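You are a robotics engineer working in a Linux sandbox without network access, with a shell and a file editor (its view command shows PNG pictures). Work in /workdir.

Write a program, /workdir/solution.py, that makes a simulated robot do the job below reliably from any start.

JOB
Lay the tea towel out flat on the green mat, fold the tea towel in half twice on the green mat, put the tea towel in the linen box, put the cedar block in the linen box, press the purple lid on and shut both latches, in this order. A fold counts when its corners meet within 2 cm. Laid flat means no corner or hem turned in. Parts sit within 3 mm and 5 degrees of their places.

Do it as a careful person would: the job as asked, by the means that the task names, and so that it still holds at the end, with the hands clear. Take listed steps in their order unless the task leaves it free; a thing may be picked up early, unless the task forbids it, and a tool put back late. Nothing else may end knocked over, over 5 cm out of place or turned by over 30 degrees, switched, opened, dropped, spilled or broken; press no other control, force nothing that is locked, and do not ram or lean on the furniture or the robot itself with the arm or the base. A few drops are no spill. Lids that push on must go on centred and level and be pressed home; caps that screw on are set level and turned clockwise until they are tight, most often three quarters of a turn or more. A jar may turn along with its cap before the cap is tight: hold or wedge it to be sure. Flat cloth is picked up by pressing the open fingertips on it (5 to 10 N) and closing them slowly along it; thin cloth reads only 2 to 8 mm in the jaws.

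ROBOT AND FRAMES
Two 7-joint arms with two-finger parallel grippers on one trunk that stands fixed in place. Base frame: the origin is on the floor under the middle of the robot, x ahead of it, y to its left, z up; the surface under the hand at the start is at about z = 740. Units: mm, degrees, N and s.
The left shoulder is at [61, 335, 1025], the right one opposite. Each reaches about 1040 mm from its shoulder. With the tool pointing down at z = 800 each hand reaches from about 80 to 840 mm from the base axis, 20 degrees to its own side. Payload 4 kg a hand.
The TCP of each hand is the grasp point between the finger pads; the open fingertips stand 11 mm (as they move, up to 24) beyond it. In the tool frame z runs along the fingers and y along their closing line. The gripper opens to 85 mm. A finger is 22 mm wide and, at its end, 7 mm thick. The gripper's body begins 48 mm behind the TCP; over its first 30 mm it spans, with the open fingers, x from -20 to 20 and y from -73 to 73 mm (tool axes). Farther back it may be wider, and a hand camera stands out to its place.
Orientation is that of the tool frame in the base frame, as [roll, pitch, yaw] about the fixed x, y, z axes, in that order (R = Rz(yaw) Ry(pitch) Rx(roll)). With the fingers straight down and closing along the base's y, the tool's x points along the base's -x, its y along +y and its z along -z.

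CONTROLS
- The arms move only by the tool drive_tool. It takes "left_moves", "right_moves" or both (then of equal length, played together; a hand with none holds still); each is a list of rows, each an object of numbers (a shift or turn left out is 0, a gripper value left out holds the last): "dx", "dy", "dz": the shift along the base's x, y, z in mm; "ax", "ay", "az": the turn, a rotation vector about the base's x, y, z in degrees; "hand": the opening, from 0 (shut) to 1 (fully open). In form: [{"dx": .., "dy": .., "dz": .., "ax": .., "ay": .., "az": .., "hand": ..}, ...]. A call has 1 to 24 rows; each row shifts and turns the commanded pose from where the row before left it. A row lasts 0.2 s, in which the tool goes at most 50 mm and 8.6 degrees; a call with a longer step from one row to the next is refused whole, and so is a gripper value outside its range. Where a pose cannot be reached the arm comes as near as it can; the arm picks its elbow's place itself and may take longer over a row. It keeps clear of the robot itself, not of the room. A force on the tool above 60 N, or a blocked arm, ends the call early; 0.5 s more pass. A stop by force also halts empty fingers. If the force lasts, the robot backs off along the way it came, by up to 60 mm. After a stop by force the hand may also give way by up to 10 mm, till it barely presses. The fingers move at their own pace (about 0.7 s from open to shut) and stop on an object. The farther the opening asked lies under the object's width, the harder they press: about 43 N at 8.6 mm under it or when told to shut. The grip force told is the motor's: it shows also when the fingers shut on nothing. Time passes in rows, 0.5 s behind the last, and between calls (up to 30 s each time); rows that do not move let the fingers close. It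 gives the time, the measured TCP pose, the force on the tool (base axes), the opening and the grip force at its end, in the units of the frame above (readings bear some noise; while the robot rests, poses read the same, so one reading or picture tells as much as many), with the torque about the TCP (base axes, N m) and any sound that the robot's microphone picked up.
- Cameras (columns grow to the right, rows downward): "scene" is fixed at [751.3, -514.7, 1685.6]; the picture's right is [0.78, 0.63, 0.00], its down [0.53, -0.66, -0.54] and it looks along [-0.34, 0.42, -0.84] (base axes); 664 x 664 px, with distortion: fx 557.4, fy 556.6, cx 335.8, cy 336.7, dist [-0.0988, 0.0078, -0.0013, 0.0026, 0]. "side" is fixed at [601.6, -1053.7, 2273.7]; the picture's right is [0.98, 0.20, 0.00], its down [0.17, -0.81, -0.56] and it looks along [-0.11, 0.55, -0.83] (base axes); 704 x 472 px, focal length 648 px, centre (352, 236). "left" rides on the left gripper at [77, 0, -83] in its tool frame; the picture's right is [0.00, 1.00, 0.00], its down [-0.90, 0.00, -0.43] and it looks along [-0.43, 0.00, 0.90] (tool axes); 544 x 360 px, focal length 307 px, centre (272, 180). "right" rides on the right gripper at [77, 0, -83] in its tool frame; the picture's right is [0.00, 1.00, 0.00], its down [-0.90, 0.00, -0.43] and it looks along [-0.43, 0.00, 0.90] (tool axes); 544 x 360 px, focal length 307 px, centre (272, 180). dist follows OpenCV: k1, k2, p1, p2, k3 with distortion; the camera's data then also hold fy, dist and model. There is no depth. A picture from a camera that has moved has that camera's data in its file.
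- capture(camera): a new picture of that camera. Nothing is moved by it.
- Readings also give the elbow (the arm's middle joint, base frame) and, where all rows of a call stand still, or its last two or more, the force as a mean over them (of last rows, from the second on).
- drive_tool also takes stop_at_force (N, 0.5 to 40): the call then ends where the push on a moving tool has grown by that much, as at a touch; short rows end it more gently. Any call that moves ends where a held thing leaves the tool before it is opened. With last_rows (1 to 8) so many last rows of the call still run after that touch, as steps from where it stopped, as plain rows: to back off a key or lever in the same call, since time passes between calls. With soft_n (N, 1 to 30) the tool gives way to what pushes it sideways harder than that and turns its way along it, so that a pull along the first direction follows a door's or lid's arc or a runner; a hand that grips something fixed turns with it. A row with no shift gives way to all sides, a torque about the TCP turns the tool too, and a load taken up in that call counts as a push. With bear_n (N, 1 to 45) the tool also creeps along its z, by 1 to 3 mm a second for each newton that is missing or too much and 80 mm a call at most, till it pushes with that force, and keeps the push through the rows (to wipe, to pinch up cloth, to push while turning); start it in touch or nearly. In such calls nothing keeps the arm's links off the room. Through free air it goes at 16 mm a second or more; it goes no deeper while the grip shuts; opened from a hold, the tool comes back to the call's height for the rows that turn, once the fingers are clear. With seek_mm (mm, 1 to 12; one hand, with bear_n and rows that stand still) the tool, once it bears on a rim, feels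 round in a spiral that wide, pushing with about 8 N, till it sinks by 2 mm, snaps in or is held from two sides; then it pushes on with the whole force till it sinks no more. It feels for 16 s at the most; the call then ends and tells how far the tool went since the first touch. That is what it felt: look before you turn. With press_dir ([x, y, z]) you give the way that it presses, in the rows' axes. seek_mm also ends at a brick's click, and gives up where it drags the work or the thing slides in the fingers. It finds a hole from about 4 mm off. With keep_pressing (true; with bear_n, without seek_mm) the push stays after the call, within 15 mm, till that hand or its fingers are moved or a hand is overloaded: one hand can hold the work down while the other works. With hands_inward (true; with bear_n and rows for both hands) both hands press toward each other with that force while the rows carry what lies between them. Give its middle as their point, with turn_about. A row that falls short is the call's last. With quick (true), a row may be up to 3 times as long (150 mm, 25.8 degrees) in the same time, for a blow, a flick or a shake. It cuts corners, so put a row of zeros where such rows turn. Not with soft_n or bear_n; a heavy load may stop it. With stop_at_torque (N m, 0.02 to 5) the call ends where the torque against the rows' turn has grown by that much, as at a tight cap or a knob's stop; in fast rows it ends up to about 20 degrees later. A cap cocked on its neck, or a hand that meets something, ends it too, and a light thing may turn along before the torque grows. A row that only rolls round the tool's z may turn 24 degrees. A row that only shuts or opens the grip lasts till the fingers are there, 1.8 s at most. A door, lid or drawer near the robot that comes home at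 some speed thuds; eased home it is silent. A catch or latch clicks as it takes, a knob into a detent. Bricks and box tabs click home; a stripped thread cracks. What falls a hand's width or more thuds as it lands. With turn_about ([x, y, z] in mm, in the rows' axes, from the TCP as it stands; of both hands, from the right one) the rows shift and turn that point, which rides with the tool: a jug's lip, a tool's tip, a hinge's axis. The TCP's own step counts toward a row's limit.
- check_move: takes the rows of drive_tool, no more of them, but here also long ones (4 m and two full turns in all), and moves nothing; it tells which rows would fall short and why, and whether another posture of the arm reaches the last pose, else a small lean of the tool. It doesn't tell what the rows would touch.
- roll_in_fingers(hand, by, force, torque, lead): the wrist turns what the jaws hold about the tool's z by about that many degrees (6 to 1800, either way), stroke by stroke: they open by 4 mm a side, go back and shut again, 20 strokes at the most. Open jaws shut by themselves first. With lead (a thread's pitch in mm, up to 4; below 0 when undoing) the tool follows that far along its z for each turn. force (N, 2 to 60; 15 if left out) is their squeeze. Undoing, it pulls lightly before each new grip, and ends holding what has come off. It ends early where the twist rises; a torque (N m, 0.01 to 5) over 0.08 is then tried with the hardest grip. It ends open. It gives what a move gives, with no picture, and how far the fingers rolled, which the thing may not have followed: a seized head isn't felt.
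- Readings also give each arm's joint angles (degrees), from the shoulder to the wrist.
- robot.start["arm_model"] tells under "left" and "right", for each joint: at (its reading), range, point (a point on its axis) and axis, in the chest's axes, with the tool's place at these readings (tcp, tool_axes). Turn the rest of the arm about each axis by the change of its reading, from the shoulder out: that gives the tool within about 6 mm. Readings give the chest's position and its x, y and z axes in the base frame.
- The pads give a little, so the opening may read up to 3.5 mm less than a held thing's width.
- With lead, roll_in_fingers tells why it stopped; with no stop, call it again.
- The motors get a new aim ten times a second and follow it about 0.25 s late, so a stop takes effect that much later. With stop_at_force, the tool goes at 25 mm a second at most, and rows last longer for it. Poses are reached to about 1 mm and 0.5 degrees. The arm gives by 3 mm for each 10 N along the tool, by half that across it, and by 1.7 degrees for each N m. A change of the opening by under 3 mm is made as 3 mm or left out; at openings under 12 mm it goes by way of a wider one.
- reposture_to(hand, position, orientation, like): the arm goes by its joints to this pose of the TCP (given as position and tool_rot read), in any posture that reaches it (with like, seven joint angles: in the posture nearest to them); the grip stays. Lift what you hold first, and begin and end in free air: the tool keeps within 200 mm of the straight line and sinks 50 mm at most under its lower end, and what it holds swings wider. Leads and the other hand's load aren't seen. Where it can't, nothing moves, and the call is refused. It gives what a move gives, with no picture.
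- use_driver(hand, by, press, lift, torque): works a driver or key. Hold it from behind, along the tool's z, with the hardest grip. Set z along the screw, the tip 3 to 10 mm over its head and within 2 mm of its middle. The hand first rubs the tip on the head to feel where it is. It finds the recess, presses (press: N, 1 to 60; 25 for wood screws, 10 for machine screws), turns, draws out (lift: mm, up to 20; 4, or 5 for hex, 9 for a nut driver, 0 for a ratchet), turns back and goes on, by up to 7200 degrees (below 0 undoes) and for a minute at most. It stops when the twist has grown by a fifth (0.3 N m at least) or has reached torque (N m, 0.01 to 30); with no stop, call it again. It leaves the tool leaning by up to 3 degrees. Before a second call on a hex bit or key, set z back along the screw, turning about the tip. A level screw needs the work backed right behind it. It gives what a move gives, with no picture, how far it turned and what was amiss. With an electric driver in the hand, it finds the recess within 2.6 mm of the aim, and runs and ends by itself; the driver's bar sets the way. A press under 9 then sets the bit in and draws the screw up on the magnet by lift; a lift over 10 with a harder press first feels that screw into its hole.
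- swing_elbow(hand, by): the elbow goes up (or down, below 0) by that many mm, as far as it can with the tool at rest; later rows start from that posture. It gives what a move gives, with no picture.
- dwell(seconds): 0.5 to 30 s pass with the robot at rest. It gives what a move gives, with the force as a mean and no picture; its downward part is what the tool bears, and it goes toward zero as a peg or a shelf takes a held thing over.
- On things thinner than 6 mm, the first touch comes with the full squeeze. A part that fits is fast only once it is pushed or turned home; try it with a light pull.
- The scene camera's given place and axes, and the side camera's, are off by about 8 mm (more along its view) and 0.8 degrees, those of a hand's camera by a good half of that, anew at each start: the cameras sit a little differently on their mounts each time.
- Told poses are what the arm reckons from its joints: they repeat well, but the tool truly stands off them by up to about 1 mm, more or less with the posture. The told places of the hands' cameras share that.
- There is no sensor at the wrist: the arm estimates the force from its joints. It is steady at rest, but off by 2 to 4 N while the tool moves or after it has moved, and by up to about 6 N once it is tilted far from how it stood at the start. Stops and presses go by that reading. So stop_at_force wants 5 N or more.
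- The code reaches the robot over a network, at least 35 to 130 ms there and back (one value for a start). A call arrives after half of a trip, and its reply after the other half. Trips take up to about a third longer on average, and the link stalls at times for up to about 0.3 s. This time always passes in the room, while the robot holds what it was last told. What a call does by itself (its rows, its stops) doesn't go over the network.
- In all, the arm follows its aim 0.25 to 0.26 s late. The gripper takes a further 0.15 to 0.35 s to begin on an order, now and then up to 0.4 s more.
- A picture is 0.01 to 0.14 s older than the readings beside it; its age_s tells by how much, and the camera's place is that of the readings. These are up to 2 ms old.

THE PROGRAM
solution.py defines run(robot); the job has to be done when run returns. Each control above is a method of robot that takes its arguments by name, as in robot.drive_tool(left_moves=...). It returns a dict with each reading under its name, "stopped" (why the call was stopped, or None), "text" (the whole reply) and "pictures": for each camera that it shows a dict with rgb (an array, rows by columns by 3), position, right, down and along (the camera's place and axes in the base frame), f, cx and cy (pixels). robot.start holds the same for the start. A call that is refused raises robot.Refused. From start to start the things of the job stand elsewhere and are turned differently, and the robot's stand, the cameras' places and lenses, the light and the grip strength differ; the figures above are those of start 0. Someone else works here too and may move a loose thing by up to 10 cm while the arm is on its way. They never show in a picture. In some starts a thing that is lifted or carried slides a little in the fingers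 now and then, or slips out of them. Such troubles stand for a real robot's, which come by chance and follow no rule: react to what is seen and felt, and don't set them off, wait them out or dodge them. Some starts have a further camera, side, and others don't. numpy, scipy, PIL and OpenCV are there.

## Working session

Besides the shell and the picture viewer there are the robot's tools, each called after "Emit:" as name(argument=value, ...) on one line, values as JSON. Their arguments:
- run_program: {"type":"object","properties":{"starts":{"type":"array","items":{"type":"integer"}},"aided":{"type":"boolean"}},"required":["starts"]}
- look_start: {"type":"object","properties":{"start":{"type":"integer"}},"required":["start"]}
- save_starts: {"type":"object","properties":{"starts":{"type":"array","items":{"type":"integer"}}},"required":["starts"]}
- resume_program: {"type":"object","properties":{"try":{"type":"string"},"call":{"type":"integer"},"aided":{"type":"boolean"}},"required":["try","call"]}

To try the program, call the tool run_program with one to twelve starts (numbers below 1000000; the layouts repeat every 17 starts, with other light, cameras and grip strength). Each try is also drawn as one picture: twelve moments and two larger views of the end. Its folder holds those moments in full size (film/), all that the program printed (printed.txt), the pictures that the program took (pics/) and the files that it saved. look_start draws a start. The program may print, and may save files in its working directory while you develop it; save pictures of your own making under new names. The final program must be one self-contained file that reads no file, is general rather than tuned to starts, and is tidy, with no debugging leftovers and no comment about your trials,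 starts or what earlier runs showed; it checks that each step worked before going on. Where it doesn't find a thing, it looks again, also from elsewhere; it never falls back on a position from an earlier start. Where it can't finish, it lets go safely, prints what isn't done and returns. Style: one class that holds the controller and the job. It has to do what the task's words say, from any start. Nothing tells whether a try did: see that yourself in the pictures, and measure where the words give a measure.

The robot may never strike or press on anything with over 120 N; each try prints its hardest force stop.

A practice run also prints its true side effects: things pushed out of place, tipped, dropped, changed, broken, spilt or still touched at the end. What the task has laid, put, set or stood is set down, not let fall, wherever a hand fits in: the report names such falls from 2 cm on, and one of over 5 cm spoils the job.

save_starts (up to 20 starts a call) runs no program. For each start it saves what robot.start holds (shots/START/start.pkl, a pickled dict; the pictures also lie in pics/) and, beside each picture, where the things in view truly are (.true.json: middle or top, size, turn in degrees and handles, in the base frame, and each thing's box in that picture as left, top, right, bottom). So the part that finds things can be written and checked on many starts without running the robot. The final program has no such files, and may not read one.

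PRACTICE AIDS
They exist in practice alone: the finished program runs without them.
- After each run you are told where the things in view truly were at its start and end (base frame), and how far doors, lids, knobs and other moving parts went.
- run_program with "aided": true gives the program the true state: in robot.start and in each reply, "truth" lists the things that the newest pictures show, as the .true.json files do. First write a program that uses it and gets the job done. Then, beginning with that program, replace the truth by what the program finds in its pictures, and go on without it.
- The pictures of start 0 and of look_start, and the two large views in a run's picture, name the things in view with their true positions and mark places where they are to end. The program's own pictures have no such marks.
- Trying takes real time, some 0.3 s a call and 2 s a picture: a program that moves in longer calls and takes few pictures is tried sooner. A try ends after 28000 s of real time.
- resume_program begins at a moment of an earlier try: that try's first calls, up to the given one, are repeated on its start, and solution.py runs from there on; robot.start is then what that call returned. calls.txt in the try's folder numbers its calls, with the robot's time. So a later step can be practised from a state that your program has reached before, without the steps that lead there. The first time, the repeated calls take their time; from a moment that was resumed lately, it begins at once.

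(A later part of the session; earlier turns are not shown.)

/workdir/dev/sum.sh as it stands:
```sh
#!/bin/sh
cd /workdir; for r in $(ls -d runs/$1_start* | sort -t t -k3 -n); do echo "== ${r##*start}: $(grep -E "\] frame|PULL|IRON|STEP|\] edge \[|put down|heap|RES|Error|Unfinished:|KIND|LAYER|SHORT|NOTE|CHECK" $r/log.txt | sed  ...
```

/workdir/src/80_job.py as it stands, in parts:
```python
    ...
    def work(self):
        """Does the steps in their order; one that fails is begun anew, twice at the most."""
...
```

Emit:
run_program(starts=[1,2,3,5,7,8,9,11,12,14,22,33], aided=true)

```text
start 1: the program ran to its end; ended at 524 s after 273 calls; force stops 1, the hardest at 70 N; side effects: none; picture: runs/059_start1/film.png
truly, at the start (base frame, mm): tea towel middle [680.0, -32.0, 763.0], its own corners [[689.0, 81.0, 742.0], [627.0, -49.0, 741.0], [682.0, -138.0, 741.0], [767.0, 14.0, 742.0]], 20% lying open; green mat top [440.0, 30.0, 743.0], turned -90.0 degrees; linen box top [475.0, -318.0, 744.0], turned -180.0 degrees; cedar block middle [641.0, 254.0, 749.0], turned -107.0 degrees; linen box lid middle [440.0, 388.0, 749.0], turned -180.0 degrees; linen box middle [475.0, -318.0, 775.0], turned -180.0 degrees; linen box right latch middle [312.0, -318.0, 784.0], turned to 118.0 degrees (shut 0.0, open 120.0); linen box left latch middle [639.0, -318.0, 784.0], turned to 118.0 degrees (shut 0.0, open 120.0); tennis ball middle [700.0, -206.0, 778.0], turned 95.0 degrees; ball dish middle [700.0, -206.0, 755.0], turned -85.0 degrees
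truly, at the end (base frame, mm): tea towel middle [469.0, -310.0, 749.0], its own corners [[372.0, -378.0, 744.0], [370.0, -358.0, 744.0], [396.0, -396.0, 747.0], [387.0, -390.0, 748.0]], 26% lying open; green mat top [440.0, 30.0, 743.0], turned -90.0 degrees; linen box top [457.0, -322.0, 744.0], turned 178.0 degrees; cedar block middle [457.0, -322.0, 757.0], turned 122.0 degrees; linen box lid middle [457.0, -322.0, 807.0], turned 178.0 degrees; pawn middle [445.0, 777.0, 760.0], turned -83.0 degrees; die middle [502.0, 777.0, 751.0], turned -85.0 degrees; dice shaker middle [565.0, 777.0, 760.0], turned -87.0 degrees; pawn middle [445.0, 833.0, 760.0], turned -97.0 degrees; counter tub middle [502.0, 833.0, 757.0], turned -92.0 degrees; linen box middle [457.0, -322.0, 775.0], turned 178.0 degrees; linen box right latch middle [312.0, -319.0, 806.0], turned to -0.0 degrees (shut 0.0, open 120.0); linen box left latch middle [605.0, -326.0, 807.0], turned to 8.6 degrees (shut 0.0, open 120.0); card pack middle [562.0, 865.0, 761.0], turned -94.0 degrees; counter tub middle [502.0, 889.0, 757.0], turned -93.0 degrees; yellow t-shirt middle [775.0, -584.0, 776.0], its own corners (two of the hem, then the upper outer ends) [[706.0, -586.0, 745.0], [763.0, -584.0, 745.0], [803.0, -681.0, 745.0], [714.0, -505.0, 750.0]], the middle of its top edge [882.0, -599.0, 746.0], 21% lying open
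truly, parts that move: linen box right latch turns from 0 (shut) to 120 (open) degrees: 118 at the start, -0 to 120 on the way, -0 at the end; linen box left latch turns from 0 (shut) to 120 (open) degrees: 118 at the start, 7.4 to 119.9 on the way, 8.6 at the end
The job is done.

start 2: the program ran to its end; ended at 485 s after 237 calls; force stops 0; side effects: none; picture: runs/059_start2/film.png
truly, at the start (base frame, mm): tea towel middle [727.0, -22.0, 760.0], its own corners [[772.0, 93.0, 742.0], [671.0, -14.0, 742.0], [683.0, -144.0, 741.0], [844.0, 28.0, 741.0]], 24% lying open; green mat top [440.0, 30.0, 743.0], turned -90.0 degrees; linen box top [475.0, -318.0, 744.0], turned -180.0 degrees; cedar block middle [697.0, 237.0, 749.0], turned -26.0 degrees; linen box lid middle [440.0, 388.0, 749.0], turned -180.0 degrees; linen box middle [475.0, -318.0, 775.0], turned -180.0 degrees; linen box right latch middle [312.0, -318.0, 784.0], turned to 118.0 degrees (shut 0.0, open 120.0); linen box left latch middle [639.0, -318.0, 784.0], turned to 118.0 degrees (shut 0.0, open 120.0); tennis ball middle [699.0, -259.0, 778.0], turned 104.0 degrees
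truly, at the end (base frame, mm): tea towel middle [491.0, 24.0, 745.0], its own corners [[575.0, 201.0, 776.0], [564.0, -131.0, 745.0], [380.0, -177.0, 744.0], [343.0, 211.0, 745.0]], 84% lying open; green mat top [440.0, 30.0, 743.0], turned -90.0 degrees; linen box top [475.0, -318.0, 744.0], turned -180.0 degrees; cedar block middle [697.0, 237.0, 749.0], turned -26.0 degrees; linen box lid middle [440.0, 388.0, 749.0], turned -180.0 degrees; linen box middle [475.0, -318.0, 775.0], turned -180.0 degrees; linen box right latch middle [312.0, -318.0, 784.0], turned to 118.0 degrees (shut 0.0, open 120.0); linen box left latch middle [639.0, -318.0, 784.0], turned to 118.0 degrees (shut 0.0, open 120.0); yellow t-shirt middle [775.0, -584.0, 776.0], its own corners (two of the hem, then the upper outer ends) [[706.0, -586.0, 745.0], [763.0, -584.0, 745.0], [803.0, -681.0, 745.0], [714.0, -505.0, 750.0]], the middle of its top edge [882.0, -599.0, 746.0], 21% lying open; wash basket middle [780.0, -595.0, 777.0], turned -90.0 degrees
truly, parts that move: linen box right latch turns from 0 (shut) to 120 (open) degrees: 118 at the start, 118 to 118 on the way, 118 at the end; linen box left latch turns from 0 (shut) to 120 (open) degrees: 118 at the start, 118 to 118 on the way, 118 at the end

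start 3: the program ran to its end; ended at 492 s after 257 calls; force stops 0; side effects: none; picture: runs/059_start3/film.png
truly, at the start (base frame, mm): tea towel middle [712.0, -70.0, 765.0], its own corners [[715.0, 52.0, 742.0], [656.0, -86.0, 742.0], [730.0, -184.0, 741.0], [749.0, 6.0, 741.0]], 21% lying open; green mat top [390.0, -20.0, 743.0], turned -90.0 degrees; linen box top [425.0, -368.0, 744.0], turned -180.0 degrees; cedar block middle [678.0, 266.0, 749.0], turned -152.0 degrees; linen box lid middle [390.0, 338.0, 749.0], turned -180.0 degrees; linen box middle [425.0, -368.0, 775.0], turned -180.0 degrees; linen box left latch middle [589.0, -368.0, 784.0], turned to 118.0 degrees (shut 0.0, open 120.0); tennis ball middle [688.0, -258.0, 778.0], turned 61.0 degrees; linen box right latch middle [262.0, -368.0, 784.0], turned to 118.0 degrees (shut 0.0, open 120.0); ball dish middle [688.0, -258.0, 755.0], turned -119.0 degrees
truly, at the end (base frame, mm): tea towel middle [438.0, -370.0, 747.0], its own corners [[353.0, -450.0, 758.0], [350.0, -428.0, 744.0], [350.0, -429.0, 757.0], [353.0, -446.0, 763.0]], 28% lying open; green mat top [390.0, -20.0, 743.0], turned -90.0 degrees; linen box top [425.0, -367.0, 744.0], turned 178.0 degrees; cedar block middle [425.0, -365.0, 756.0], turned 112.0 degrees; linen box lid middle [425.0, -367.0, 807.0], turned 178.0 degrees; pawn middle [395.0, 727.0, 760.0], turned -83.0 degrees; die middle [452.0, 727.0, 751.0], turned -85.0 degrees; dice shaker middle [515.0, 727.0, 760.0], turned -87.0 degrees; counter tub middle [452.0, 783.0, 757.0], turned -92.0 degrees; pawn middle [395.0, 783.0, 760.0], turned -97.0 degrees; linen box middle [425.0, -367.0, 775.0], turned 178.0 degrees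; linen box left latch middle [570.0, -372.0, 806.0], turned to -0.0 degrees (shut 0.0, open 120.0); card pack middle [512.0, 815.0, 761.0], turned -94.0 degrees; counter tub middle [452.0, 839.0, 757.0], turned -93.0 degrees; linen box right latch middle [279.0, -362.0, 806.0], turned to -0.0 degrees (shut 0.0, open 120.0); yellow t-shirt middle [725.0, -634.0, 776.0], its own corners (two of the hem, then the upper outer ends) [[656.0, -636.0, 745.0], [713.0, -634.0, 745.0], [753.0, -731.0, 745.0], [665.0, -556.0, 750.0]], the middle of its top edge [832.0, -649.0, 746.0], 21% lying open
truly, parts that move: linen box left latch turns from 0 (shut) to 120 (open) degrees: 118 at the start, -0 to 118.6 on the way, -0 at the end; linen box right latch turns from 0 (shut) to 120 (open) degrees: 118 at the start, -0 to 120 on the way, -0 at the end; games box right latch turns from 0 (shut) to 120 (open) degrees: 118 at the start, 118 to 118 on the way, 118 at the end
The job is done.

start 5: the program ran to its end; ended at 486 s after 254 calls; force stops 0; side effects: none; picture: runs/059_start5/film.png
truly, at the start (base frame, mm): tea towel middle [771.0, -15.0, 762.0], its own corners [[732.0, 114.0, 742.0], [717.0, -35.0, 741.0], [834.0, -85.0, 741.0], [838.0, 52.0, 741.0]], 23% lying open; green mat top [490.0, 30.0, 743.0], turned -90.0 degrees; linen box top [525.0, -318.0, 744.0], turned 180.0 degrees; cedar block middle [746.0, 441.0, 749.0], turned -73.0 degrees; linen box lid middle [490.0, 388.0, 749.0], turned 180.0 degrees; linen box middle [525.0, -318.0, 775.0], turned 180.0 degrees; linen box right latch middle [362.0, -318.0, 784.0], turned to 118.0 degrees (shut 0.0, open 120.0); linen box left latch middle [688.0, -318.0, 784.0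], turned to 118.0 degrees (shut 0.0, open 120.0); tennis ball middle [750.0, -274.0, 778.0], turned 108.0 degrees; ball dish middle [750.0, -274.0, 755.0], turned -72.0 degrees; pawn middle [495.0, 777.0, 760.0], turned -83.0 degrees
truly, at the end (base frame, mm): tea towel middle [486.0, 40.0, 744.0], its own corners [[619.0, -159.0, 751.0], [622.0, 233.0, 755.0], [356.0, 242.0, 752.0], [354.0, -150.0, 749.0]], 100% lying open; green mat top [490.0, 30.0, 743.0], turned -90.0 degrees; linen box top [525.0, -318.0, 744.0], turned 180.0 degrees; cedar block middle [746.0, 441.0, 749.0], turned -73.0 degrees; linen box lid middle [490.0, 388.0, 749.0], turned 180.0 degrees; linen box right latch middle [362.0, -318.0, 784.0], turned to 118.0 degrees (shut 0.0, open 120.0); linen box middle [525.0, -318.0, 775.0], turned 180.0 degrees; linen box left latch middle [688.0, -318.0, 784.0], turned to 118.0 degrees (shut 0.0, open 120.0); yellow t-shirt middle [825.0, -584.0, 776.0], its own corners (two of the hem, then the upper outer ends) [[755.0, -586.0, 745.0], [813.0, -584.0, 745.0], [852.0, -681.0, 745.0], [764.0, -506.0, 750.0]], the middle of its top edge [931.0, -600.0, 746.0], 21% lying open
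truly, parts that move: linen box right latch turns from 0 (shut) to 120 (open) degrees: 118 at the start, 118 to 118 on the way, 118 at the end; linen box left latch turns from 0 (shut) to 120 (open) degrees: 118 at the start, 118 to 118 on the way, 118 at the end

start 7: the program ran to its end; ended at 467 s after 252 calls; force stops 0; side effects: none; picture: runs/059_start7/film.png
truly, at the start (base frame, mm): tea towel middle [682.0, -51.0, 761.0], its own corners [[666.0, 73.0, 742.0], [637.0, -73.0, 741.0], [721.0, -180.0, 741.0], [779.0, 17.0, 741.0]], 25% lying open; green mat top [390.0, -20.0, 743.0], turned -90.0 degrees; linen box top [425.0, -368.0, 744.0], turned -180.0 degrees; cedar block middle [571.0, 340.0, 749.0], turned -98.0 degrees; linen box lid middle [390.0, 338.0, 749.0], turned -180.0 degrees; linen box middle [425.0, -368.0, 775.0], turned -180.0 degrees; linen box right latch middle [262.0, -368.0, 784.0], turned to 118.0 degrees (shut 0.0, open 120.0); linen box left latch middle [589.0, -368.0, 784.0], turned to 118.0 degrees (shut 0.0, open 120.0); tennis ball middle [667.0, -262.0, 778.0], turned 104.0 degrees; ball dish middle [667.0, -262.0, 755.0], turned -76.0 degrees
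truly, at the end (base frame, mm): tea towel middle [432.0, -346.0, 750.0], its own corners [[326.0, -385.0, 748.0], [327.0, -375.0, 744.0], [339.0, -414.0, 750.0], [338.0, -416.0, 748.0]], 26% lying open; green mat top [390.0, -20.0, 743.0], turned -90.0 degrees; linen box top [426.0, -363.0, 744.0], turned 178.0 degrees; cedar block middle [423.0, -360.0, 757.0], turned 112.0 degrees; linen box lid middle [426.0, -363.0, 807.0], turned 178.0 degrees; pawn middle [395.0, 727.0, 760.0], turned -83.0 degrees; die middle [452.0, 727.0, 751.0], turned -85.0 degrees; dice shaker middle [515.0, 727.0, 760.0], turned -87.0 degrees; counter tub middle [452.0, 783.0, 757.0], turned -92.0 degrees; pawn middle [395.0, 783.0, 760.0], turned -97.0 degrees; linen box middle [426.0, -363.0, 775.0], turned 178.0 degrees; card pack middle [512.0, 815.0, 761.0], turned -94.0 degrees; linen box left latch middle [572.0, -368.0, 806.0], turned to -0.0 degrees (shut 0.0, open 120.0); counter tub middle [452.0, 839.0, 757.0], turned -93.0 degrees; linen box right latch middle [281.0, -358.0, 806.0], turned to -0.0 degrees (shut 0.0, open 120.0); yellow t-shirt middle [725.0, -634.0, 776.0], its own corners (two of the hem, then the upper outer ends) [[656.0, -636.0, 745.0], [713.0, -634.0, 745.0], [753.0, -731.0, 745.0], [665.0, -556.0, 750.0]], the middle of its top edge [832.0, -649.0, 746.0], 21% lying open
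truly, parts that move: linen box right latch turns from 0 (shut) to 120 (open) degrees: 118 at the start, -0 to 120 on the way, -0 at the end; linen box left latch turns from 0 (shut) to 120 (open) degrees: 118 at the start, -0 to 118.6 on the way, -0 at the end
The job is done.

start 8: the program ran to its end; ended at 498 s after 262 calls; force stops 0; side effects: none; picture: runs/059_start8/film.png
truly, at the start (base frame, mm): tea towel middle [728.0, -6.0, 761.0], its own corners [[729.0, 116.0, 741.0], [679.0, -24.0, 741.0], [741.0, -135.0, 741.0], [809.0, 41.0, 741.0]], 24% lying open; green mat top [440.0, -20.0, 743.0], turned -90.0 degrees; linen box top [475.0, -368.0, 744.0], turned -180.0 degrees; cedar block middle [841.0, 236.0, 749.0], turned 114.0 degrees; linen box lid middle [440.0, 338.0, 749.0], turned -180.0 degrees; pawn middle [445.0, 727.0, 760.0], turned -83.0 degrees; die middle [502.0, 727.0, 751.0], turned -85.0 degrees; pawn middle [445.0, 783.0, 760.0], turned -97.0 degrees; counter tub middle [502.0, 783.0, 757.0], turned -92.0 degrees; dice shaker middle [565.0, 727.0, 760.0], turned -87.0 degrees; linen box right latch middle [312.0, -368.0, 784.0], turned to 118.0 degrees (shut 0.0, open 120.0); counter tub middle [502.0, 839.0, 757.0], turned -93.0 degrees; card pack middle [562.0, 815.0, 761.0], turned -94.0 degrees; linen box middle [475.0, -368.0, 775.0], turned -180.0 degrees; die middle [502.0, 895.0, 751.0], turned -84.0 degrees; sand timer middle [562.0, 895.0, 761.0], turned -86.0 degrees
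truly, at the end (base frame, mm): tea towel middle [473.0, -371.0, 748.0], its own corners [[395.0, -449.0, 755.0], [361.0, -406.0, 744.0], [395.0, -447.0, 762.0], [395.0, -448.0, 758.0]], 28% lying open; green mat top [440.0, -20.0, 743.0], turned -90.0 degrees; linen box top [475.0, -365.0, 744.0], turned 179.0 degrees; cedar block middle [476.0, -367.0, 757.0], turned 30.0 degrees; linen box lid middle [475.0, -365.0, 807.0], turned 178.0 degrees; pawn middle [445.0, 727.0, 760.0], turned -83.0 degrees; die middle [502.0, 727.0, 751.0], turned -85.0 degrees; dice shaker middle [565.0, 727.0, 760.0], turned -87.0 degrees; pawn middle [445.0, 783.0, 760.0], turned -97.0 degrees; counter tub middle [502.0, 783.0, 757.0], turned -92.0 degrees; linen box right latch middle [330.0, -362.0, 806.0], turned to -0.0 degrees (shut 0.0, open 120.0); linen box middle [475.0, -365.0, 775.0], turned 179.0 degrees; card pack middle [562.0, 815.0, 761.0], turned -94.0 degrees; counter tub middle [502.0, 839.0, 757.0], turned -93.0 degrees; linen box left latch middle [620.0, -369.0, 806.0], turned to -0.0 degrees (shut 0.0, open 120.0); die middle [502.0, 895.0, 751.0], turned -84.0 degrees
truly, parts that move: linen box right latch turns from 0 (shut) to 120 (open) degrees: 118 at the start, -0 to 119.8 on the way, -0 at the end; linen box left latch turns from 0 (shut) to 120 (open) degrees: 118 at the start, -0 to 118.7 on the way, -0 at the end
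The job is done.

start 9: the program ran to its end; ended at 499 s after 247 calls; force stops 0; side effects: none; picture: runs/059_start9/film.png
truly, at the start (base frame, mm): tea towel middle [688.0, -49.0, 761.0], its own corners [[744.0, 52.0, 742.0], [634.0, -41.0, 741.0], [675.0, -171.0, 741.0], [787.0, -7.0, 741.0]], 25% lying open; green mat top [390.0, -20.0, 743.0], turned -90.0 degrees; linen box top [425.0, -368.0, 744.0], turned -180.0 degrees; cedar block middle [697.0, 321.0, 749.0], turned -44.0 degrees; linen box lid middle [390.0, 338.0, 749.0], turned -180.0 degrees; linen box middle [425.0, -368.0, 775.0], turned -180.0 degrees; linen box right latch middle [262.0, -368.0, 784.0], turned to 118.0 degrees (shut 0.0, open 120.0); linen box left latch middle [589.0, -368.0, 784.0], turned to 118.0 degrees (shut 0.0, open 120.0); tennis ball middle [664.0, -299.0, 778.0], turned 114.0 degrees; ball dish middle [664.0, -299.0, 755.0], turned -66.0 degrees
truly, at the end (base frame, mm): tea towel middle [444.0, -8.0, 747.0], its own corners [[329.0, 193.0, 744.0], [339.0, -180.0, 744.0], [517.0, -202.0, 749.0], [501.0, 154.0, 766.0]], 78% lying open; green mat top [390.0, -20.0, 743.0], turned -90.0 degrees; linen box top [425.0, -368.0, 744.0], turned -180.0 degrees; cedar block middle [697.0, 321.0, 749.0], turned -44.0 degrees; linen box lid middle [390.0, 338.0, 749.0], turned -180.0 degrees; linen box middle [425.0, -368.0, 775.0], turned -180.0 degrees; linen box left latch middle [589.0, -368.0, 784.0], turned to 118.0 degrees (shut 0.0, open 120.0); linen box right latch middle [262.0, -368.0, 784.0], turned to 118.0 degrees (shut 0.0, open 120.0); yellow t-shirt middle [725.0, -634.0, 776.0], its own corners (two of the hem, then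 the upper outer ends) [[656.0, -636.0, 745.0], [713.0, -634.0, 745.0], [753.0, -731.0, 745.0], [665.0, -556.0, 750.0]], the middle of its top edge [832.0, -649.0, 746.0], 21% lying open; wash basket middle [730.0, -645.0, 777.0], turned -90.0 degrees; tennis ball middle [664.0, -299.0, 778.0], turned 114.0 degrees
truly, parts that move: linen box right latch turns from 0 (shut) to 120 (open) degrees: 118 at the start, 118 to 118 on the way, 118 at the end; linen box left latch turns from 0 (shut) to 120 (open) degrees: 118 at the start, 118 to 118 on the way, 118 at the end; games box right latch turns from 0 (shut) to 120 (open) degrees: 118 at the start, 118 to 118 on the way, 118 at the end

start 11: the program ran to its end; ended at 494 s after 244 calls; force stops 0; side effects: none; picture: runs/059_start11/film.png
truly, at the start (base frame, mm): tea towel middle [798.0, 42.0, 761.0], its own corners [[824.0, 157.0, 742.0], [753.0, 31.0, 741.0], [829.0, -73.0, 741.0], [903.0, 103.0, 741.0]], 22% lying open; green mat top [490.0, 30.0, 743.0], turned -90.0 degrees; linen box top [525.0, -318.0, 744.0], turned 180.0 degrees; cedar block middle [710.0, 303.0, 749.0], turned -112.0 degrees; linen box lid middle [490.0, 388.0, 749.0], turned 180.0 degrees; linen box middle [525.0, -318.0, 775.0], turned 180.0 degrees; linen box right latch middle [362.0, -318.0, 784.0], turned to 118.0 degrees (shut 0.0, open 120.0); linen box left latch middle [688.0, -318.0, 784.0], turned to 118.0 degrees (shut 0.0, open 120.0); tennis ball middle [760.0, -161.0, 778.0], turned 82.0 degrees; ball dish middle [760.0, -161.0, 755.0], turned -98.0 degrees
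truly, at the end (base frame, mm): tea towel middle [483.0, 26.0, 745.0], its own corners [[343.0, 218.0, 744.0], [384.0, -107.0, 744.0], [627.0, -114.0, 744.0], [619.0, 212.0, 744.0]], 89% lying open; green mat top [490.0, 30.0, 743.0], turned -90.0 degrees; linen box top [525.0, -318.0, 744.0], turned 180.0 degrees; cedar block middle [710.0, 303.0, 749.0], turned -112.0 degrees; linen box lid middle [490.0, 388.0, 749.0], turned 180.0 degrees; linen box right latch middle [362.0, -318.0, 784.0], turned to 118.0 degrees (shut 0.0, open 120.0); linen box middle [525.0, -318.0, 775.0], turned 180.0 degrees; linen box left latch middle [688.0, -318.0, 784.0], turned to 118.0 degrees (shut 0.0, open 120.0); yellow t-shirt middle [825.0, -584.0, 776.0], its own corners (two of the hem, then the upper outer ends) [[755.0, -586.0, 745.0], [813.0, -584.0, 745.0], [852.0, -681.0, 745.0], [764.0, -506.0, 750.0]], the middle of its top edge [931.0, -600.0, 746.0], 21% lying open
truly, parts that move: linen box right latch turns from 0 (shut) to 120 (open) degrees: 118 at the start, 118 to 118 on the way, 118 at the end; linen box left latch turns from 0 (shut) to 120 (open) degrees: 118 at the start, 118 to 118 on the way, 118 at the end

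start 12: the program ran to its end; ended at 649 s after 365 calls; force stops 0; side effects: none; picture: runs/059_start12/film.png
truly, at the start (base frame, mm): tea towel middle [658.0, 52.0, 763.0], its own corners [[638.0, 179.0, 742.0], [605.0, 30.0, 741.0], [683.0, -66.0, 741.0], [743.0, 110.0, 741.0]], 24% lying open; green mat top [390.0, 30.0, 743.0], turned -90.0 degrees; linen box top [425.0, -318.0, 744.0], turned -180.0 degrees; cedar block middle [586.0, 323.0, 749.0], turned -42.0 degrees; linen box lid middle [390.0, 388.0, 749.0], turned -180.0 degrees; linen box left latch middle [589.0, -318.0, 784.0], turned to 118.0 degrees (shut 0.0, open 120.0); linen box middle [425.0, -318.0, 775.0], turned -180.0 degrees; tennis ball middle [676.0, -207.0, 778.0], turned 59.0 degrees; ball dish middle [676.0, -207.0, 755.0], turned -121.0 degrees; linen box right latch middle [262.0, -318.0, 784.0], turned to 118.0 degrees (shut 0.0, open 120.0)
truly, at the end (base frame, mm): tea towel middle [420.0, -330.0, 749.0], its own corners [[313.0, -389.0, 749.0], [316.0, -369.0, 744.0], [346.0, -401.0, 753.0], [332.0, -402.0, 747.0]], 26% lying open; green mat top [390.0, 30.0, 743.0], turned -90.0 degrees; linen box top [428.0, -327.0, 744.0], turned 177.0 degrees; cedar block middle [429.0, -320.0, 757.0], turned -64.0 degrees; linen box lid middle [428.0, -327.0, 807.0], turned 177.0 degrees; pawn middle [395.0, 777.0, 760.0], turned -83.0 degrees; linen box middle [428.0, -327.0, 775.0], turned 177.0 degrees; linen box left latch middle [573.0, -335.0, 806.0], turned to -0.0 degrees (shut 0.0, open 120.0); yellow t-shirt middle [725.0, -584.0, 776.0], its own corners (two of the hem, then the upper outer ends) [[656.0, -586.0, 745.0], [713.0, -584.0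, 745.0], [753.0, -681.0, 745.0], [664.0, -506.0, 750.0]], the middle of its top edge [832.0, -599.0, 746.0], 21% lying open; linen box right latch middle [283.0, -319.0, 806.0], turned to -0.0 degrees (shut 0.0, open 120.0); wash basket middle [730.0, -595.0, 777.0], turned -90.0 degrees
truly, parts that move: linen box left latch turns from 0 (shut) to 120 (open) degrees: 118 at the start, -0 to 118.6 on the way, -0 at the end; linen box right latch turns from 0 (shut) to 120 (open) degrees: 118 at the start, -0 to 120 on the way, -0 at the end
The job is done.

start 14: the program ran to its end; ended at 498 s after 253 calls; force stops 0; side effects: none; picture: runs/059_start14/film.png
truly, at the start (base frame, mm): tea towel middle [794.0, -31.0, 763.0], its own corners [[759.0, 87.0, 741.0], [748.0, -57.0, 742.0], [829.0, -145.0, 741.0], [855.0, 42.0, 741.0]], 21% lying open; green mat top [490.0, -20.0, 743.0], turned -90.0 degrees; linen box top [525.0, -368.0, 744.0], turned -180.0 degrees; cedar block middle [682.0, 319.0, 749.0], turned 175.0 degrees; linen box lid middle [490.0, 338.0, 749.0], turned -180.0 degrees; linen box right latch middle [362.0, -368.0, 784.0], turned to 118.0 degrees (shut 0.0, open 120.0); linen box middle [525.0, -368.0, 775.0], turned -180.0 degrees; linen box left latch middle [689.0, -368.0, 784.0], turned to 118.0 degrees (shut 0.0, open 120.0)
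truly, at the end (base frame, mm): tea towel middle [486.0, -15.0, 744.0], its own corners [[629.0, 177.0, 750.0], [614.0, -213.0, 756.0], [343.0, -210.0, 748.0], [359.0, 185.0, 752.0]], 100% lying open; green mat top [490.0, -20.0, 743.0], turned -90.0 degrees; linen box top [525.0, -368.0, 744.0], turned -180.0 degrees; cedar block middle [682.0, 319.0, 749.0], turned 175.0 degrees; linen box lid middle [490.0, 338.0, 749.0], turned -180.0 degrees; linen box right latch middle [362.0, -368.0, 784.0], turned to 118.0 degrees (shut 0.0, open 120.0); linen box middle [525.0, -368.0, 775.0], turned -180.0 degrees; linen box left latch middle [689.0, -368.0, 784.0], turned to 118.0 degrees (shut 0.0, open 120.0)
truly, parts that move: linen box right latch turns from 0 (shut) to 120 (open) degrees: 118 at the start, 118 to 118 on the way, 118 at the end; linen box left latch turns from 0 (shut) to 120 (open) degrees: 118 at the start, 118 to 118 on the way, 118 at the end

start 22: the program ran to its end; ended at 550 s after 300 calls; force stops 0; side effects: none; picture: runs/059_start22/film.png
truly, at the start (base frame, mm): tea towel middle [771.0, -15.0, 762.0], its own corners [[732.0, 114.0, 742.0], [717.0, -35.0, 741.0], [834.0, -85.0, 741.0], [838.0, 52.0, 741.0]], 23% lying open; green mat top [490.0, 30.0, 743.0], turned -90.0 degrees; linen box top [525.0, -318.0, 744.0], turned 180.0 degrees; cedar block middle [746.0, 441.0, 749.0], turned -73.0 degrees; linen box lid middle [490.0, 388.0, 749.0], turned 180.0 degrees; linen box middle [525.0, -318.0, 775.0], turned 180.0 degrees; linen box right latch middle [362.0, -318.0, 784.0], turned to 118.0 degrees (shut 0.0, open 120.0); linen box left latch middle [688.0, -318.0, 784.0], turned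 to 118.0 degrees (shut 0.0, open 120.0); tennis ball middle [750.0, -274.0, 778.0], turned 108.0 degrees; ball dish middle [750.0, -274.0, 755.0], turned -72.0 degrees
truly, at the end (base frame, mm): tea towel middle [522.0, -318.0, 748.0], its own corners [[438.0, -398.0, 753.0], [418.0, -359.0, 748.0], [433.0, -373.0, 763.0], [443.0, -396.0, 759.0]], 27% lying open; green mat top [490.0, 30.0, 743.0], turned -90.0 degrees; cedar block middle [526.0, -318.0, 757.0], turned -56.0 degrees; linen box lid middle [524.0, -316.0, 807.0], turned 178.0 degrees; pawn middle [495.0, 777.0, 760.0], turned -83.0 degrees; die middle [552.0, 777.0, 751.0], turned -85.0 degrees; pawn middle [495.0, 833.0, 760.0], turned -97.0 degrees; linen box right latch middle [379.0, -311.0, 806.0], turned to -0.0 degrees (shut 0.0, open 120.0); dice shaker middle [615.0, 777.0, 760.0], turned -87.0 degrees; counter tub middle [552.0, 833.0, 757.0], turned -92.0 degrees; linen box middle [524.0, -316.0, 775.0], turned 178.0 degrees; counter tub middle [552.0, 889.0, 757.0], turned -93.0 degrees; card pack middle [612.0, 865.0, 761.0], turned -94.0 degrees; linen box left latch middle [669.0, -321.0, 806.0], turned to -0.0 degrees (shut 0.0, open 120.0); die middle [552.0, 945.0, 751.0], turned -84.0 degrees
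truly, parts that move: linen box right latch turns from 0 (shut) to 120 (open) degrees: 118 at the start, -0 to 120 on the way, -0 at the end; linen box left latch turns from 0 (shut) to 120 (open) degrees: 118 at the start, -0 to 118.6 on the way, -0 at the end
The job is done.

start 33: the program ran to its end; ended at 509 s after 245 calls; force stops 0; side effects: none; picture: runs/059_start33/film.png
truly, at the start (base frame, mm): tea towel middle [701.0, 42.0, 760.0], its own corners [[709.0, 161.0, 741.0], [646.0, 36.0, 741.0], [686.0, -75.0, 741.0], [786.0, 116.0, 741.0]], 26% lying open; green mat top [440.0, 30.0, 743.0], turned -90.0 degrees; linen box top [475.0, -318.0, 744.0], turned -180.0 degrees; cedar block middle [792.0, 166.0, 749.0], turned -175.0 degrees; linen box lid middle [440.0, 388.0, 749.0], turned -180.0 degrees; linen box middle [475.0, -318.0, 775.0], turned -180.0 degrees; linen box right latch middle [312.0, -318.0, 784.0], turned to 118.0 degrees (shut 0.0, open 120.0); linen box left latch middle [639.0, -318.0, 784.0], turned to 118.0 degrees (shut 0.0, open 120.0); tennis ball middle [690.0, -232.0, 778.0], turned 100.0 degrees; ball dish middle [690.0, -232.0, 755.0], turned -80.0 degrees; pawn middle [445.0, 777.0, 760.0], turned -83.0 degrees
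truly, at the end (base frame, mm): tea towel middle [450.0, 35.0, 747.0], its own corners [[572.0, -88.0, 753.0], [576.0, 201.0, 747.0], [320.0, 232.0, 752.0], [326.0, -161.0, 744.0]], 90% lying open; green mat top [440.0, 30.0, 743.0], turned -90.0 degrees; linen box top [477.0, -316.0, 744.0], turned 180.0 degrees; cedar block middle [792.0, 166.0, 749.0], turned -175.0 degrees; linen box lid middle [440.0, 388.0, 749.0], turned -180.0 degrees; linen box middle [477.0, -316.0, 775.0], turned 180.0 degrees; linen box right latch middle [313.0, -316.0, 784.0], turned to 120.0 degrees (shut 0.0, open 120.0); yellow t-shirt middle [775.0, -584.0, 776.0], its own corners (two of the hem, then the upper outer ends) [[706.0, -586.0, 745.0], [763.0, -584.0, 745.0], [803.0, -681.0, 745.0], [714.0, -505.0, 750.0]], the middle of its top edge [882.0, -599.0, 746.0], 21% lying open; linen box left latch middle [640.0, -316.0, 784.0], turned to 120.0 degrees (shut 0.0, open 120.0); wash basket middle [780.0, -595.0, 777.0], turned -90.0 degrees
truly, parts that move: linen box right latch turns from 0 (shut) to 120 (open) degrees: 118 at the start, 118 to 120 on the way, 120 at the end; linen box left latch turns from 0 (shut) to 120 (open) degrees: 118 at the start, 118 to 120 on the way, 120 at the end
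```

```bash
cd /workdir
sh dev/sum.sh 059 800 | sed -E 's/\|[0-9]+ done [a-z ]+//g; s/\|[0-9]+ CHECK \[[0-9,]+\] (9[5-9]|100)//g'
```

```text
== 1: 26 done find the mat a|31 heap|d6 l50 s82|K3|d3 l2 s101|182 FLAT|224 F1 True|RES1 [5,19]|254 F2 True|RES2 [6,5,9,14,14]|295 IN True|301 CHECK stripes 3741 3741 [148,42]|RES3 [20,10,19,46,46]|NOTE stopped in row 16 (left hand):|SHORT right|NOTE stopped in row 12 (left hand):|NOTE stopped in row 2 (left hand): |SHORT right|SHORT right|SHORT right|SHORT left|SHORT left|
== 2: 17 done find the mat a|21 heap|d7 l80 s78|K3|d6 l2 s100|171 FLAT|216 F1 True|RES1 [4,6]|248 F2 True|RES2 [2,153,7,152,153]|253 CHECK [210,146] 91|253 CHECK [210,146] 91|NOTE stopped in row 2 (right hand):|d14 l61 s84|    if s.now['time_s'] > s.limit: raise TimeoutError|TimeoutError|
== 3: 26 done find the mat a|30 heap|d14 l54 s80|K3|d2 l2 s101|177 FLAT|219 F1 True|RES1 [5,3]|251 F2 True|RES2 [4,3,9,12,12]|294 IN True|SHORT right|SHORT right|314 CHECK stripes 2799 2799 [144,42]|RES3 [25,15,4,13,25]|NOTE stopped in row 13 (left hand):|SHORT right|SHORT left|
== 5: 35 done find the mat a|39 heap|d10 l55 s82|K3|d4 l9 s101|I|d9 l7 s102|K3|d6 l8 s100|226 FLAT|SHORT right|SHORT right|269 F1 True|RES1 [5,18]|299 F2 True|RES2 [152,9,66,206,206]|303 CHECK [206,186] 74|303 CHECK [206,186] 74|d14 l47 s93|K3|d12 l31 s90|K3|d7 l5 s101|    if s.now['time_s'] > s.limit: raise TimeoutError|TimeoutError|
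== 7: 24 done find the mat a|28 heap|d5 l50 s84|K3|d4 l2 s102|164 FLAT|200 F1 True|RES1 [4,7]|229 F2 True|RES2 [5,12,7,17,17]|272 IN True|SHORT right|SHORT right|SHORT left|SHORT right|290 CHECK stripes 3345 3345 [140,41]|RES3 [11,2,32,41,42]|SHORT right|SHORT left|
== 8: 38 done find the mat a|42 heap|d15 l20 s97|K3|d2 l7 s101|197 FLAT|233 F1 True|RES1 [3,4]|264 F2 True|RES2 [4,2,13,16,16]|306 IN True|313 CHECK stripes 3608 3555 [153,40]|RES3 [56,3,4,56,57]|SHORT right|SHORT left|
== 9: 23 done find the mat a|26 heap|d11 l77 s79|K3|d2 l19 s100|P|d2 l26 s100|K3|d10 l49 s85|K3|d10 l18 s98|K3|d2 l49 s89|K3|d7 l50 s89|K3|d27 l30 s88|d13 l57 s80|    if s.now['time_s'] > s.limit: raise TimeoutError|TimeoutError|
== 11: 24 done find the mat a|29 heap|d10 l62 s77|K3|d6 l12 s102|I|d2 l6 s102|206 FLAT|242 F1 True|RES1 [22,15]|d35 l58 s82|K3|d5 l32 s92|K3|d8 l43 s92|K3|d8 l34 s92|K3|d7 l34 s91|    if s.now['time_s'] > s.limit: raise TimeoutError|TimeoutError|
== 12: 19 done find the mat a|23 heap|d9 l63 s79|K3|d2 l10 s101|P|d2 l3 s101|194 FLAT|237 F1 True|RES1 [7,17]|265 F2 True|RES2 [5,10,10,12,12]|304 IN True|317 CHECK stripes 3304 3304 [142,41]|RES3 [20,14,22,44,44]|NOTE stopped in row 1 (left hand): |NOTE stopped in row 6 (right hand):|SHORT right|NOTE stopped in row 9 (right hand):|SHORT right|SHORT right|SHORT right|NOTE stopped in row 1 (left hand): |NOTE stopped in row 2 (left hand): |SHORT right|SHORT right|SHORT right|NOTE stopped in row 1 (left hand): |SHORT right|SHORT right|SHORT right|NOTE stopped in row 1 (left hand): |NOTE stopped in row 1 (left hand): |NOTE stopped in row 1 (left hand): |SHORT left
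== 14: 16 done find the mat a|20 heap|d9 l54 s83|K3|d4 l12 s98|I|d10 l6 s99|K3|d4 l2 s101|I|d3 l3 s101|221 FLAT|271 F1 True|RES1 [8,13]|305 F2 True|RES2 [172,11,17,163,172]|309 CHECK [205,156] 90|309 CHECK [205,156] 90|387 put down ['left']|d18 l94 s71|K3|d7 l4 s101|I|d7 l2 s102|K3|d4 l0 s102|I|I|d2 l1 s101|    if s.now['time_s'] > s.limit: raise TimeoutError|TimeoutError|
== 22: 16 done find the mat a|21 heap|d9 l53 s81|K3|d13 l15 s99|K3|d6 l5 s102|I|d4 l-3 s102|K3|d3 l-1 s103|246 FLAT|293 F1 True|RES1 [6,4]|326 F2 True|RES2 [3,5,9,14,14]|368 IN True|374 CHECK stripes 3538 3538 [155,45]|RES3 [44,24,7,24,45]|SHORT right|SHORT left|
== 33: 38 done find the mat a|42 heap|d16 l63 s77|K3|d2 l11 s100|P|d2 l1 s102|193 FLAT|236 F1 True|RES1 [4,4]|270 F2 True|RES2 [2,3,10,12,12]|312 IN True|328 CHECK stripes 3781 3166 [142,102]|RES2 [83,42,64,132,132]|387 put down ['right']|d15 l65 s92|    if s.now['time_s'] > s.limit: raise TimeoutError|TimeoutError|
```

```bash
cd /workdir && for s in 1 12; do echo == $s; sed -n '/RES3/,$p' runs/059_start$s/log.txt | grep -v -E "\] cap|TEXT|unwound" | cut -c1-215 | head -42; done
```

```text
== 1
[301s 982r] RES3 [20.1, 10.8, 19.8, 46.0, 46.0]
[301s 982r] STEP done lay the tea to
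[316s 1007r] block L [640,248,794,253,4,14] z=793.6 F=[1.3,-1.1,-1.6] w=30.1 g=40 j=[31,54,31,76,-13,52,-77] 
[333s 1048r] STEP done put the cedar 
[342s 1063r] lid [440.0, 386.9, 754.1, -0.1, -0.0, 0.5]
[347s 1069r] handle [439.0, 387.7, 754.1, -0.0, 0.0, 0.0] [440.0, 386.9, 754.1, -0.1, -0.0, 0.0]
[352s 1077r] gripped L [440,388,774,180,0,0] z=773.7 F=[0.7,-0.6,0.6] w=26.7 g=38 j=[0,36,11,118,-15,26,23] 
[357s 1089r] NOTE stopped in row 16 (left hand): the held thing left the tool; the commanded pose is now the measured one
[367s 1104r] lid [427.2, 38.1, 755.7, 0.1, 0.3, 1.5]
[383s 1130r] handle [426.7, 39.8, 755.7, -0.0, 0.0, 0.0] [427.2, 38.1, 755.7, 0.1, 0.0, 0.0]
[389s 1139r] gripped R [427,40,777,-180,0,0] z=776.6 F=[-0.2,1.2,4.3] w=26.7 g=42 j=[79,64,67,91,-62,69,1] 
[399s 1160r] SOUND heard snap
[399s 1160r] lid down (0, 0) 2.7
[408s 1176r] lid [476.6, -314.6, 810.1, -0.9, 0.2, 0.4]
[416s 1188r] press R [476,-314,836,-181,0,0] z=836.5 F=[-3.8,3.1,29.2] w=0.0 g=32 j=[45,48,70,111,-53,61,48] 
[417s 1190r] SHORT right [476.0, -314.5, 916.5, -180.7, 0.2, 0.1] err [0.2, 0.4, -13.2, -0.0, -0.1, 0.0] [48, 42, 76, 106, -45, 69, 42] [476.2, -314.1, 903.3, -180.7, 0.1, 0.1]
[417s 1190r] STEP done press the lid 
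[420s 1196r] latches 163.0 162.0 [0.0, 0.0]
[420s 1198r] x lid [478.0, -316.0, 807.0] 179.0 0 box [478.0, -316.0, 775.0] 179.0 latches 118.5 118.4
[432s 1219r] NOTE stopped in row 12 (left hand): the force on the tool passed its limit at 70 N (the readings are from after the stop) (hand on the other arm); the commanded pose is now the measured one
[434s 1223r] NOTE stopped in row 2 (left hand): the arm was blocked (hand on something outside); the commanded pose is now the measured one
[447s 1254r] risen R [627,-320,831,-181,0,6] z=830.8 F=[2.2,0.7,-0.9] w=0.0 g=32 j=[9,47,22,77,-26,60,19] 
[449s 1260r] pushed R [609,-320,831,-181,0,6] z=830.9 F=[2.7,2.8,-0.9] w=0.0 g=30 j=[9,45,22,82,-26,57,20] 
[463s 1283r] latches 147.0 163.0 [0.0, 0.0]
[463s 1284r] x lid [446.0, -315.0, 807.0] 178.0 0 box [446.0, -315.0, 775.0] 178.0 latches 120.0 8.6
[476s 1303r] SHORT right [247.2, -297.9, 855.5, -181.9, -0.9, -27.0] err [0.3, -0.1, 68.8, -0.4, 0.1, 0.1] [58, 7, 18, 133, 20, 59, -55] [247.5, -298.0, 924.3, -182.3, -0.8, -26.9]
[476s 1304r] SHORT right [247.2, -297.9, 855.5, -181.9, -0.9, -27.0] err [0.2, -0.0, 68.9, -0.4, 0.1, 0.1] [58, 7, 18, 133, 20, 59, -55] [247.4, -297.9, 924.4, -182.3, -0.8, -26.9]
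[477s 1306r] SHORT right [247.2, -297.9, 780.5, -181.9, -0.9, -27.0] err [0.3, -0.0, 143.9, -0.4, 0.1, 0.1] [58, 7, 18, 133, 20, 59, -55] [247.5, -297.9, 924.4, -182.3, -0.8, -26.9]
[480s 1310r] SHORT left [483.5, -264.8, 897.5, 260.6, 5.2, -7.2] err [-2.1, 3.4, -23.4, 0.0, -0.7, 0.7] [60, 62, 24, 35, -23, 76, -127] [481.4, -261.4, 874.1, 260.7, 4.5, -6.5]
[485s 1316r] latches 149.0 164.0 [0.0, 0.0]
[485s 1318r] x lid [448.0, -319.0, 807.0] 178.0 0 box [448.0, -319.0, 775.0] 178.0 latches 120.0 8.6
[509s 1351r] risen R [293,-328,824,-182,1,39] z=824.5 F=[-8.5,1.4,-0.5] w=0.0 g=32 j=[-11,39,40,135,-54,65,96] 
[511s 1355r] pushed R [297,-328,824,-182,1,39] z=824.5 F=[-12.1,-1.3,0.0] w=0.0 g=32 j=[-10,39,40,134,-54,65,95] 
[514s 1360r] SHORT left [489.1, -267.3, 897.2, 260.5, 7.2, -9.3] err [-7.8, 4.3, -25.0, 0.1, -1.2, 0.7] [61, 60, 22, 42, -21, 69, -126] [481.3, -263.0, 872.2, 260.6, 6.0, -8.6]
[520s 1366r] latches 149.0 147.0 [0.0, 0.0]
[520s 1368r] x lid [457.0, -322.0, 807.0] 178.0 0 box [457.0, -322.0, 775.0] 178.0 latches -0.0 8.6
[520s 1368r] STEP done shut both latc
[524s 1375r] x lid [457.0, -322.0, 807.0] 178.0 0 box [457.0, -322.0, 775.0] 178.0 latches -0.0 8.6
== 12
[317s 1037r] RES3 [20.6, 14.5, 22.8, 44.7, 44.7]
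[317s 1037r] STEP done lay the tea to
[330s 1057r] block L [583,325,792,139,7,-6] z=792.3 F=[0.1,1.0,0.4] w=29.9 g=32 j=[0,42,4,97,-16,35,57] 
[347s 1103r] STEP done put the cedar 
[355s 1117r] lid [390.6, 386.4, 752.9, 0.4, 0.1, 0.5]
[359s 1123r] handle [389.4, 387.1, 752.9, -0.0, 0.0, 0.0] [390.6, 386.4, 752.9, 0.4, 0.0, 0.0]
[364s 1130r] gripped L [390,387,774,180,0,0] z=773.6 F=[-0.6,4.2,3.1] w=26.9 g=31 j=[3,33,18,127,-27,22,37] 
[365s 1132r] NOTE stopped in row 1 (left hand): the held thing left the tool; the commanded pose is now the measured one
[377s 1151r] lid [390.5, 384.9, 753.4, -0.1, 0.3, 0.4]
[381s 1155r] handle [389.7, 384.9, 753.4, -0.2, 0.0, 0.0] [390.5, 384.9, 753.4, -0.1, 0.0, 0.0]
[386s 1163r] gripped L [390,385,774,180,0,0] z=773.7 F=[0.3,3.0,6.0] w=26.9 g=32 j=[18,37,39,128,-49,30,59] 
[395s 1181r] lid down (0, 0) 0.3
[404s 1195r] lid [378.5, 38.7, 755.7, 0.8, 0.4, 1.4]
[422s 1221r] handle [378.8, 44.2, 755.7, 0.5, 0.0, 0.0] [378.5, 38.7, 755.7, 0.8, 0.0, 0.0]
[423s 1223r] handle [378.0, 43.2, 755.7, 0.4, 0.0, 0.0] [378.8, 44.2, 755.7, 0.5, 0.0, 0.0]
[428s 1231r] gripped R [378,43,777,-180,0,0] z=776.9 F=[-0.1,0.0,4.6] w=26.9 g=32 j=[50,43,1,97,0,39,-48] 
[430s 1235r] NOTE stopped in row 6 (right hand): the held thing left the tool; the commanded pose is now the measured one
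[451s 1267r] lid [380.1, 28.7, 754.7, 1.0, 0.6, 1.0]
[468s 1290r] handle [378.3, 34.0, 754.7, 0.6, 0.0, 0.0] [380.1, 28.7, 754.7, 1.0, 0.0, 0.0]
[468s 1293r] handle [377.8, 34.3, 754.7, 0.8, 0.0, 0.0] [378.3, 34.0, 754.7, 0.6, 0.0, 0.0]
[473s 1298r] gripped R [378,34,777,-179,0,0] z=777.1 F=[-0.4,-0.1,2.8] w=26.9 g=32 j=[29,48,-31,97,33,44,-76] 
[482s 1315r] SOUND heard snap
[482s 1315r] lid down (0, 0) 0.2
[491s 1330r] lid [426.6, -313.2, 811.0, 0.2, 1.1, 0.3]
[498s 1341r] press R [427,-313,837,-180,0,0] z=836.9 F=[-6.5,0.5,29.7] w=0.0 g=22 j=[-24,31,-37,117,30,40,-32] 
[499s 1342r] SHORT right [426.6, -313.1, 916.9, -179.6, 0.2, -0.5] err [-1.2, 0.1, -12.5, -0.5, -0.1, 0.5] [-29, 24, -43, 112, 21, 51, -24] [425.4, -313.0, 904.4, -180.1, 0.1, -0.0]
[499s 1342r] STEP done press the lid 
[503s 1347r] latches 163.0 162.0 [0.0, 0.0]
[503s 1348r] x lid [428.0, -315.0, 807.0] 180.0 0 box [428.0, -315.0, 775.0] 180.0 latches 118.5 118.4
[527s 1380r] risen R [587,-320,829,-180,1,6] z=829.2 F=[7.1,0.2,-3.7] w=0.0 g=22 j=[-25,49,-41,86,30,54,-23] 
[528s 1383r] pushed R [583,-322,830,-180,1,6] z=829.8 F=[11.8,-2.3,-5.6] w=0.0 g=22 j=[-26,48,-41,88,30,53,-23] 
[533s 1396r] NOTE stopped in row 9 (right hand): the arm was blocked (hand on the other arm); the commanded pose is now the measured one
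[547s 1416r] latches 147.0 162.0 [0.0, 0.0]
[547s 1417r] x lid [417.0, -326.0, 807.0] 176.0 0 box [417.0, -326.0, 775.0] 176.0 latches 115.2 -0.0
[560s 1433r] SHORT right [217.4, -298.2, 854.2, -184.1, -2.4, -32.9] err [12.6, -17.5, 89.0, -1.2, 0.3, 1.9] [-14, 16, -69, 131, 31, 75, -79] [230.0, -315.7, 943.2, -185.3, -2.0, -31.0]
[561s 1436r] SHORT right [217.4, -298.2, 854.2, -184.1, -2.4, -32.9] err [12.8, -17.4, 88.9, -1.3, 0.2, 2.0] [-14, 16, -69, 131, 31, 75, -79] [230.2, -315.6, 943.1, -185.4, -2.2, -30.9]
[562s 1438r] SHORT right [217.4, -298.2, 779.2, -184.1, -2.4, -32.9] err [12.8, -17.4, 164.0, -1.2, 0.2, 2.0] [-14, 16, -69, 131, 31, 75, -79] [230.2, -315.6, 943.2, -185.3, -2.1, -30.9]
[563s 1442r] NOTE stopped in row 1 (left hand): the arm was blocked (forearm on the other arm); the commanded pose is now the measured one
[564s 1444r] NOTE stopped in row 2 (left hand): the arm was blocked (arm near the other arm); the commanded pose is now the measured one
[573s 1456r] latches 147.0 162.0 [0.0, 0.0]
[573s 1457r] x lid [419.0, -326.0, 807.0] 176.0 0 box [419.0, -326.0, 775.0] 176.0 latches 115.4 -0.0
[585s 1475r] SHORT right [217.5, -298.6, 854.2, -184.2, -2.4, -32.9] err [11.0, -17.0, 89.1, -1.3, -0.2, 1.3] [-17, 23, -77, 130, 33, 79, -87] [228.5, -315.6, 943.3, -185.4, -2.6, -31.6]
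```

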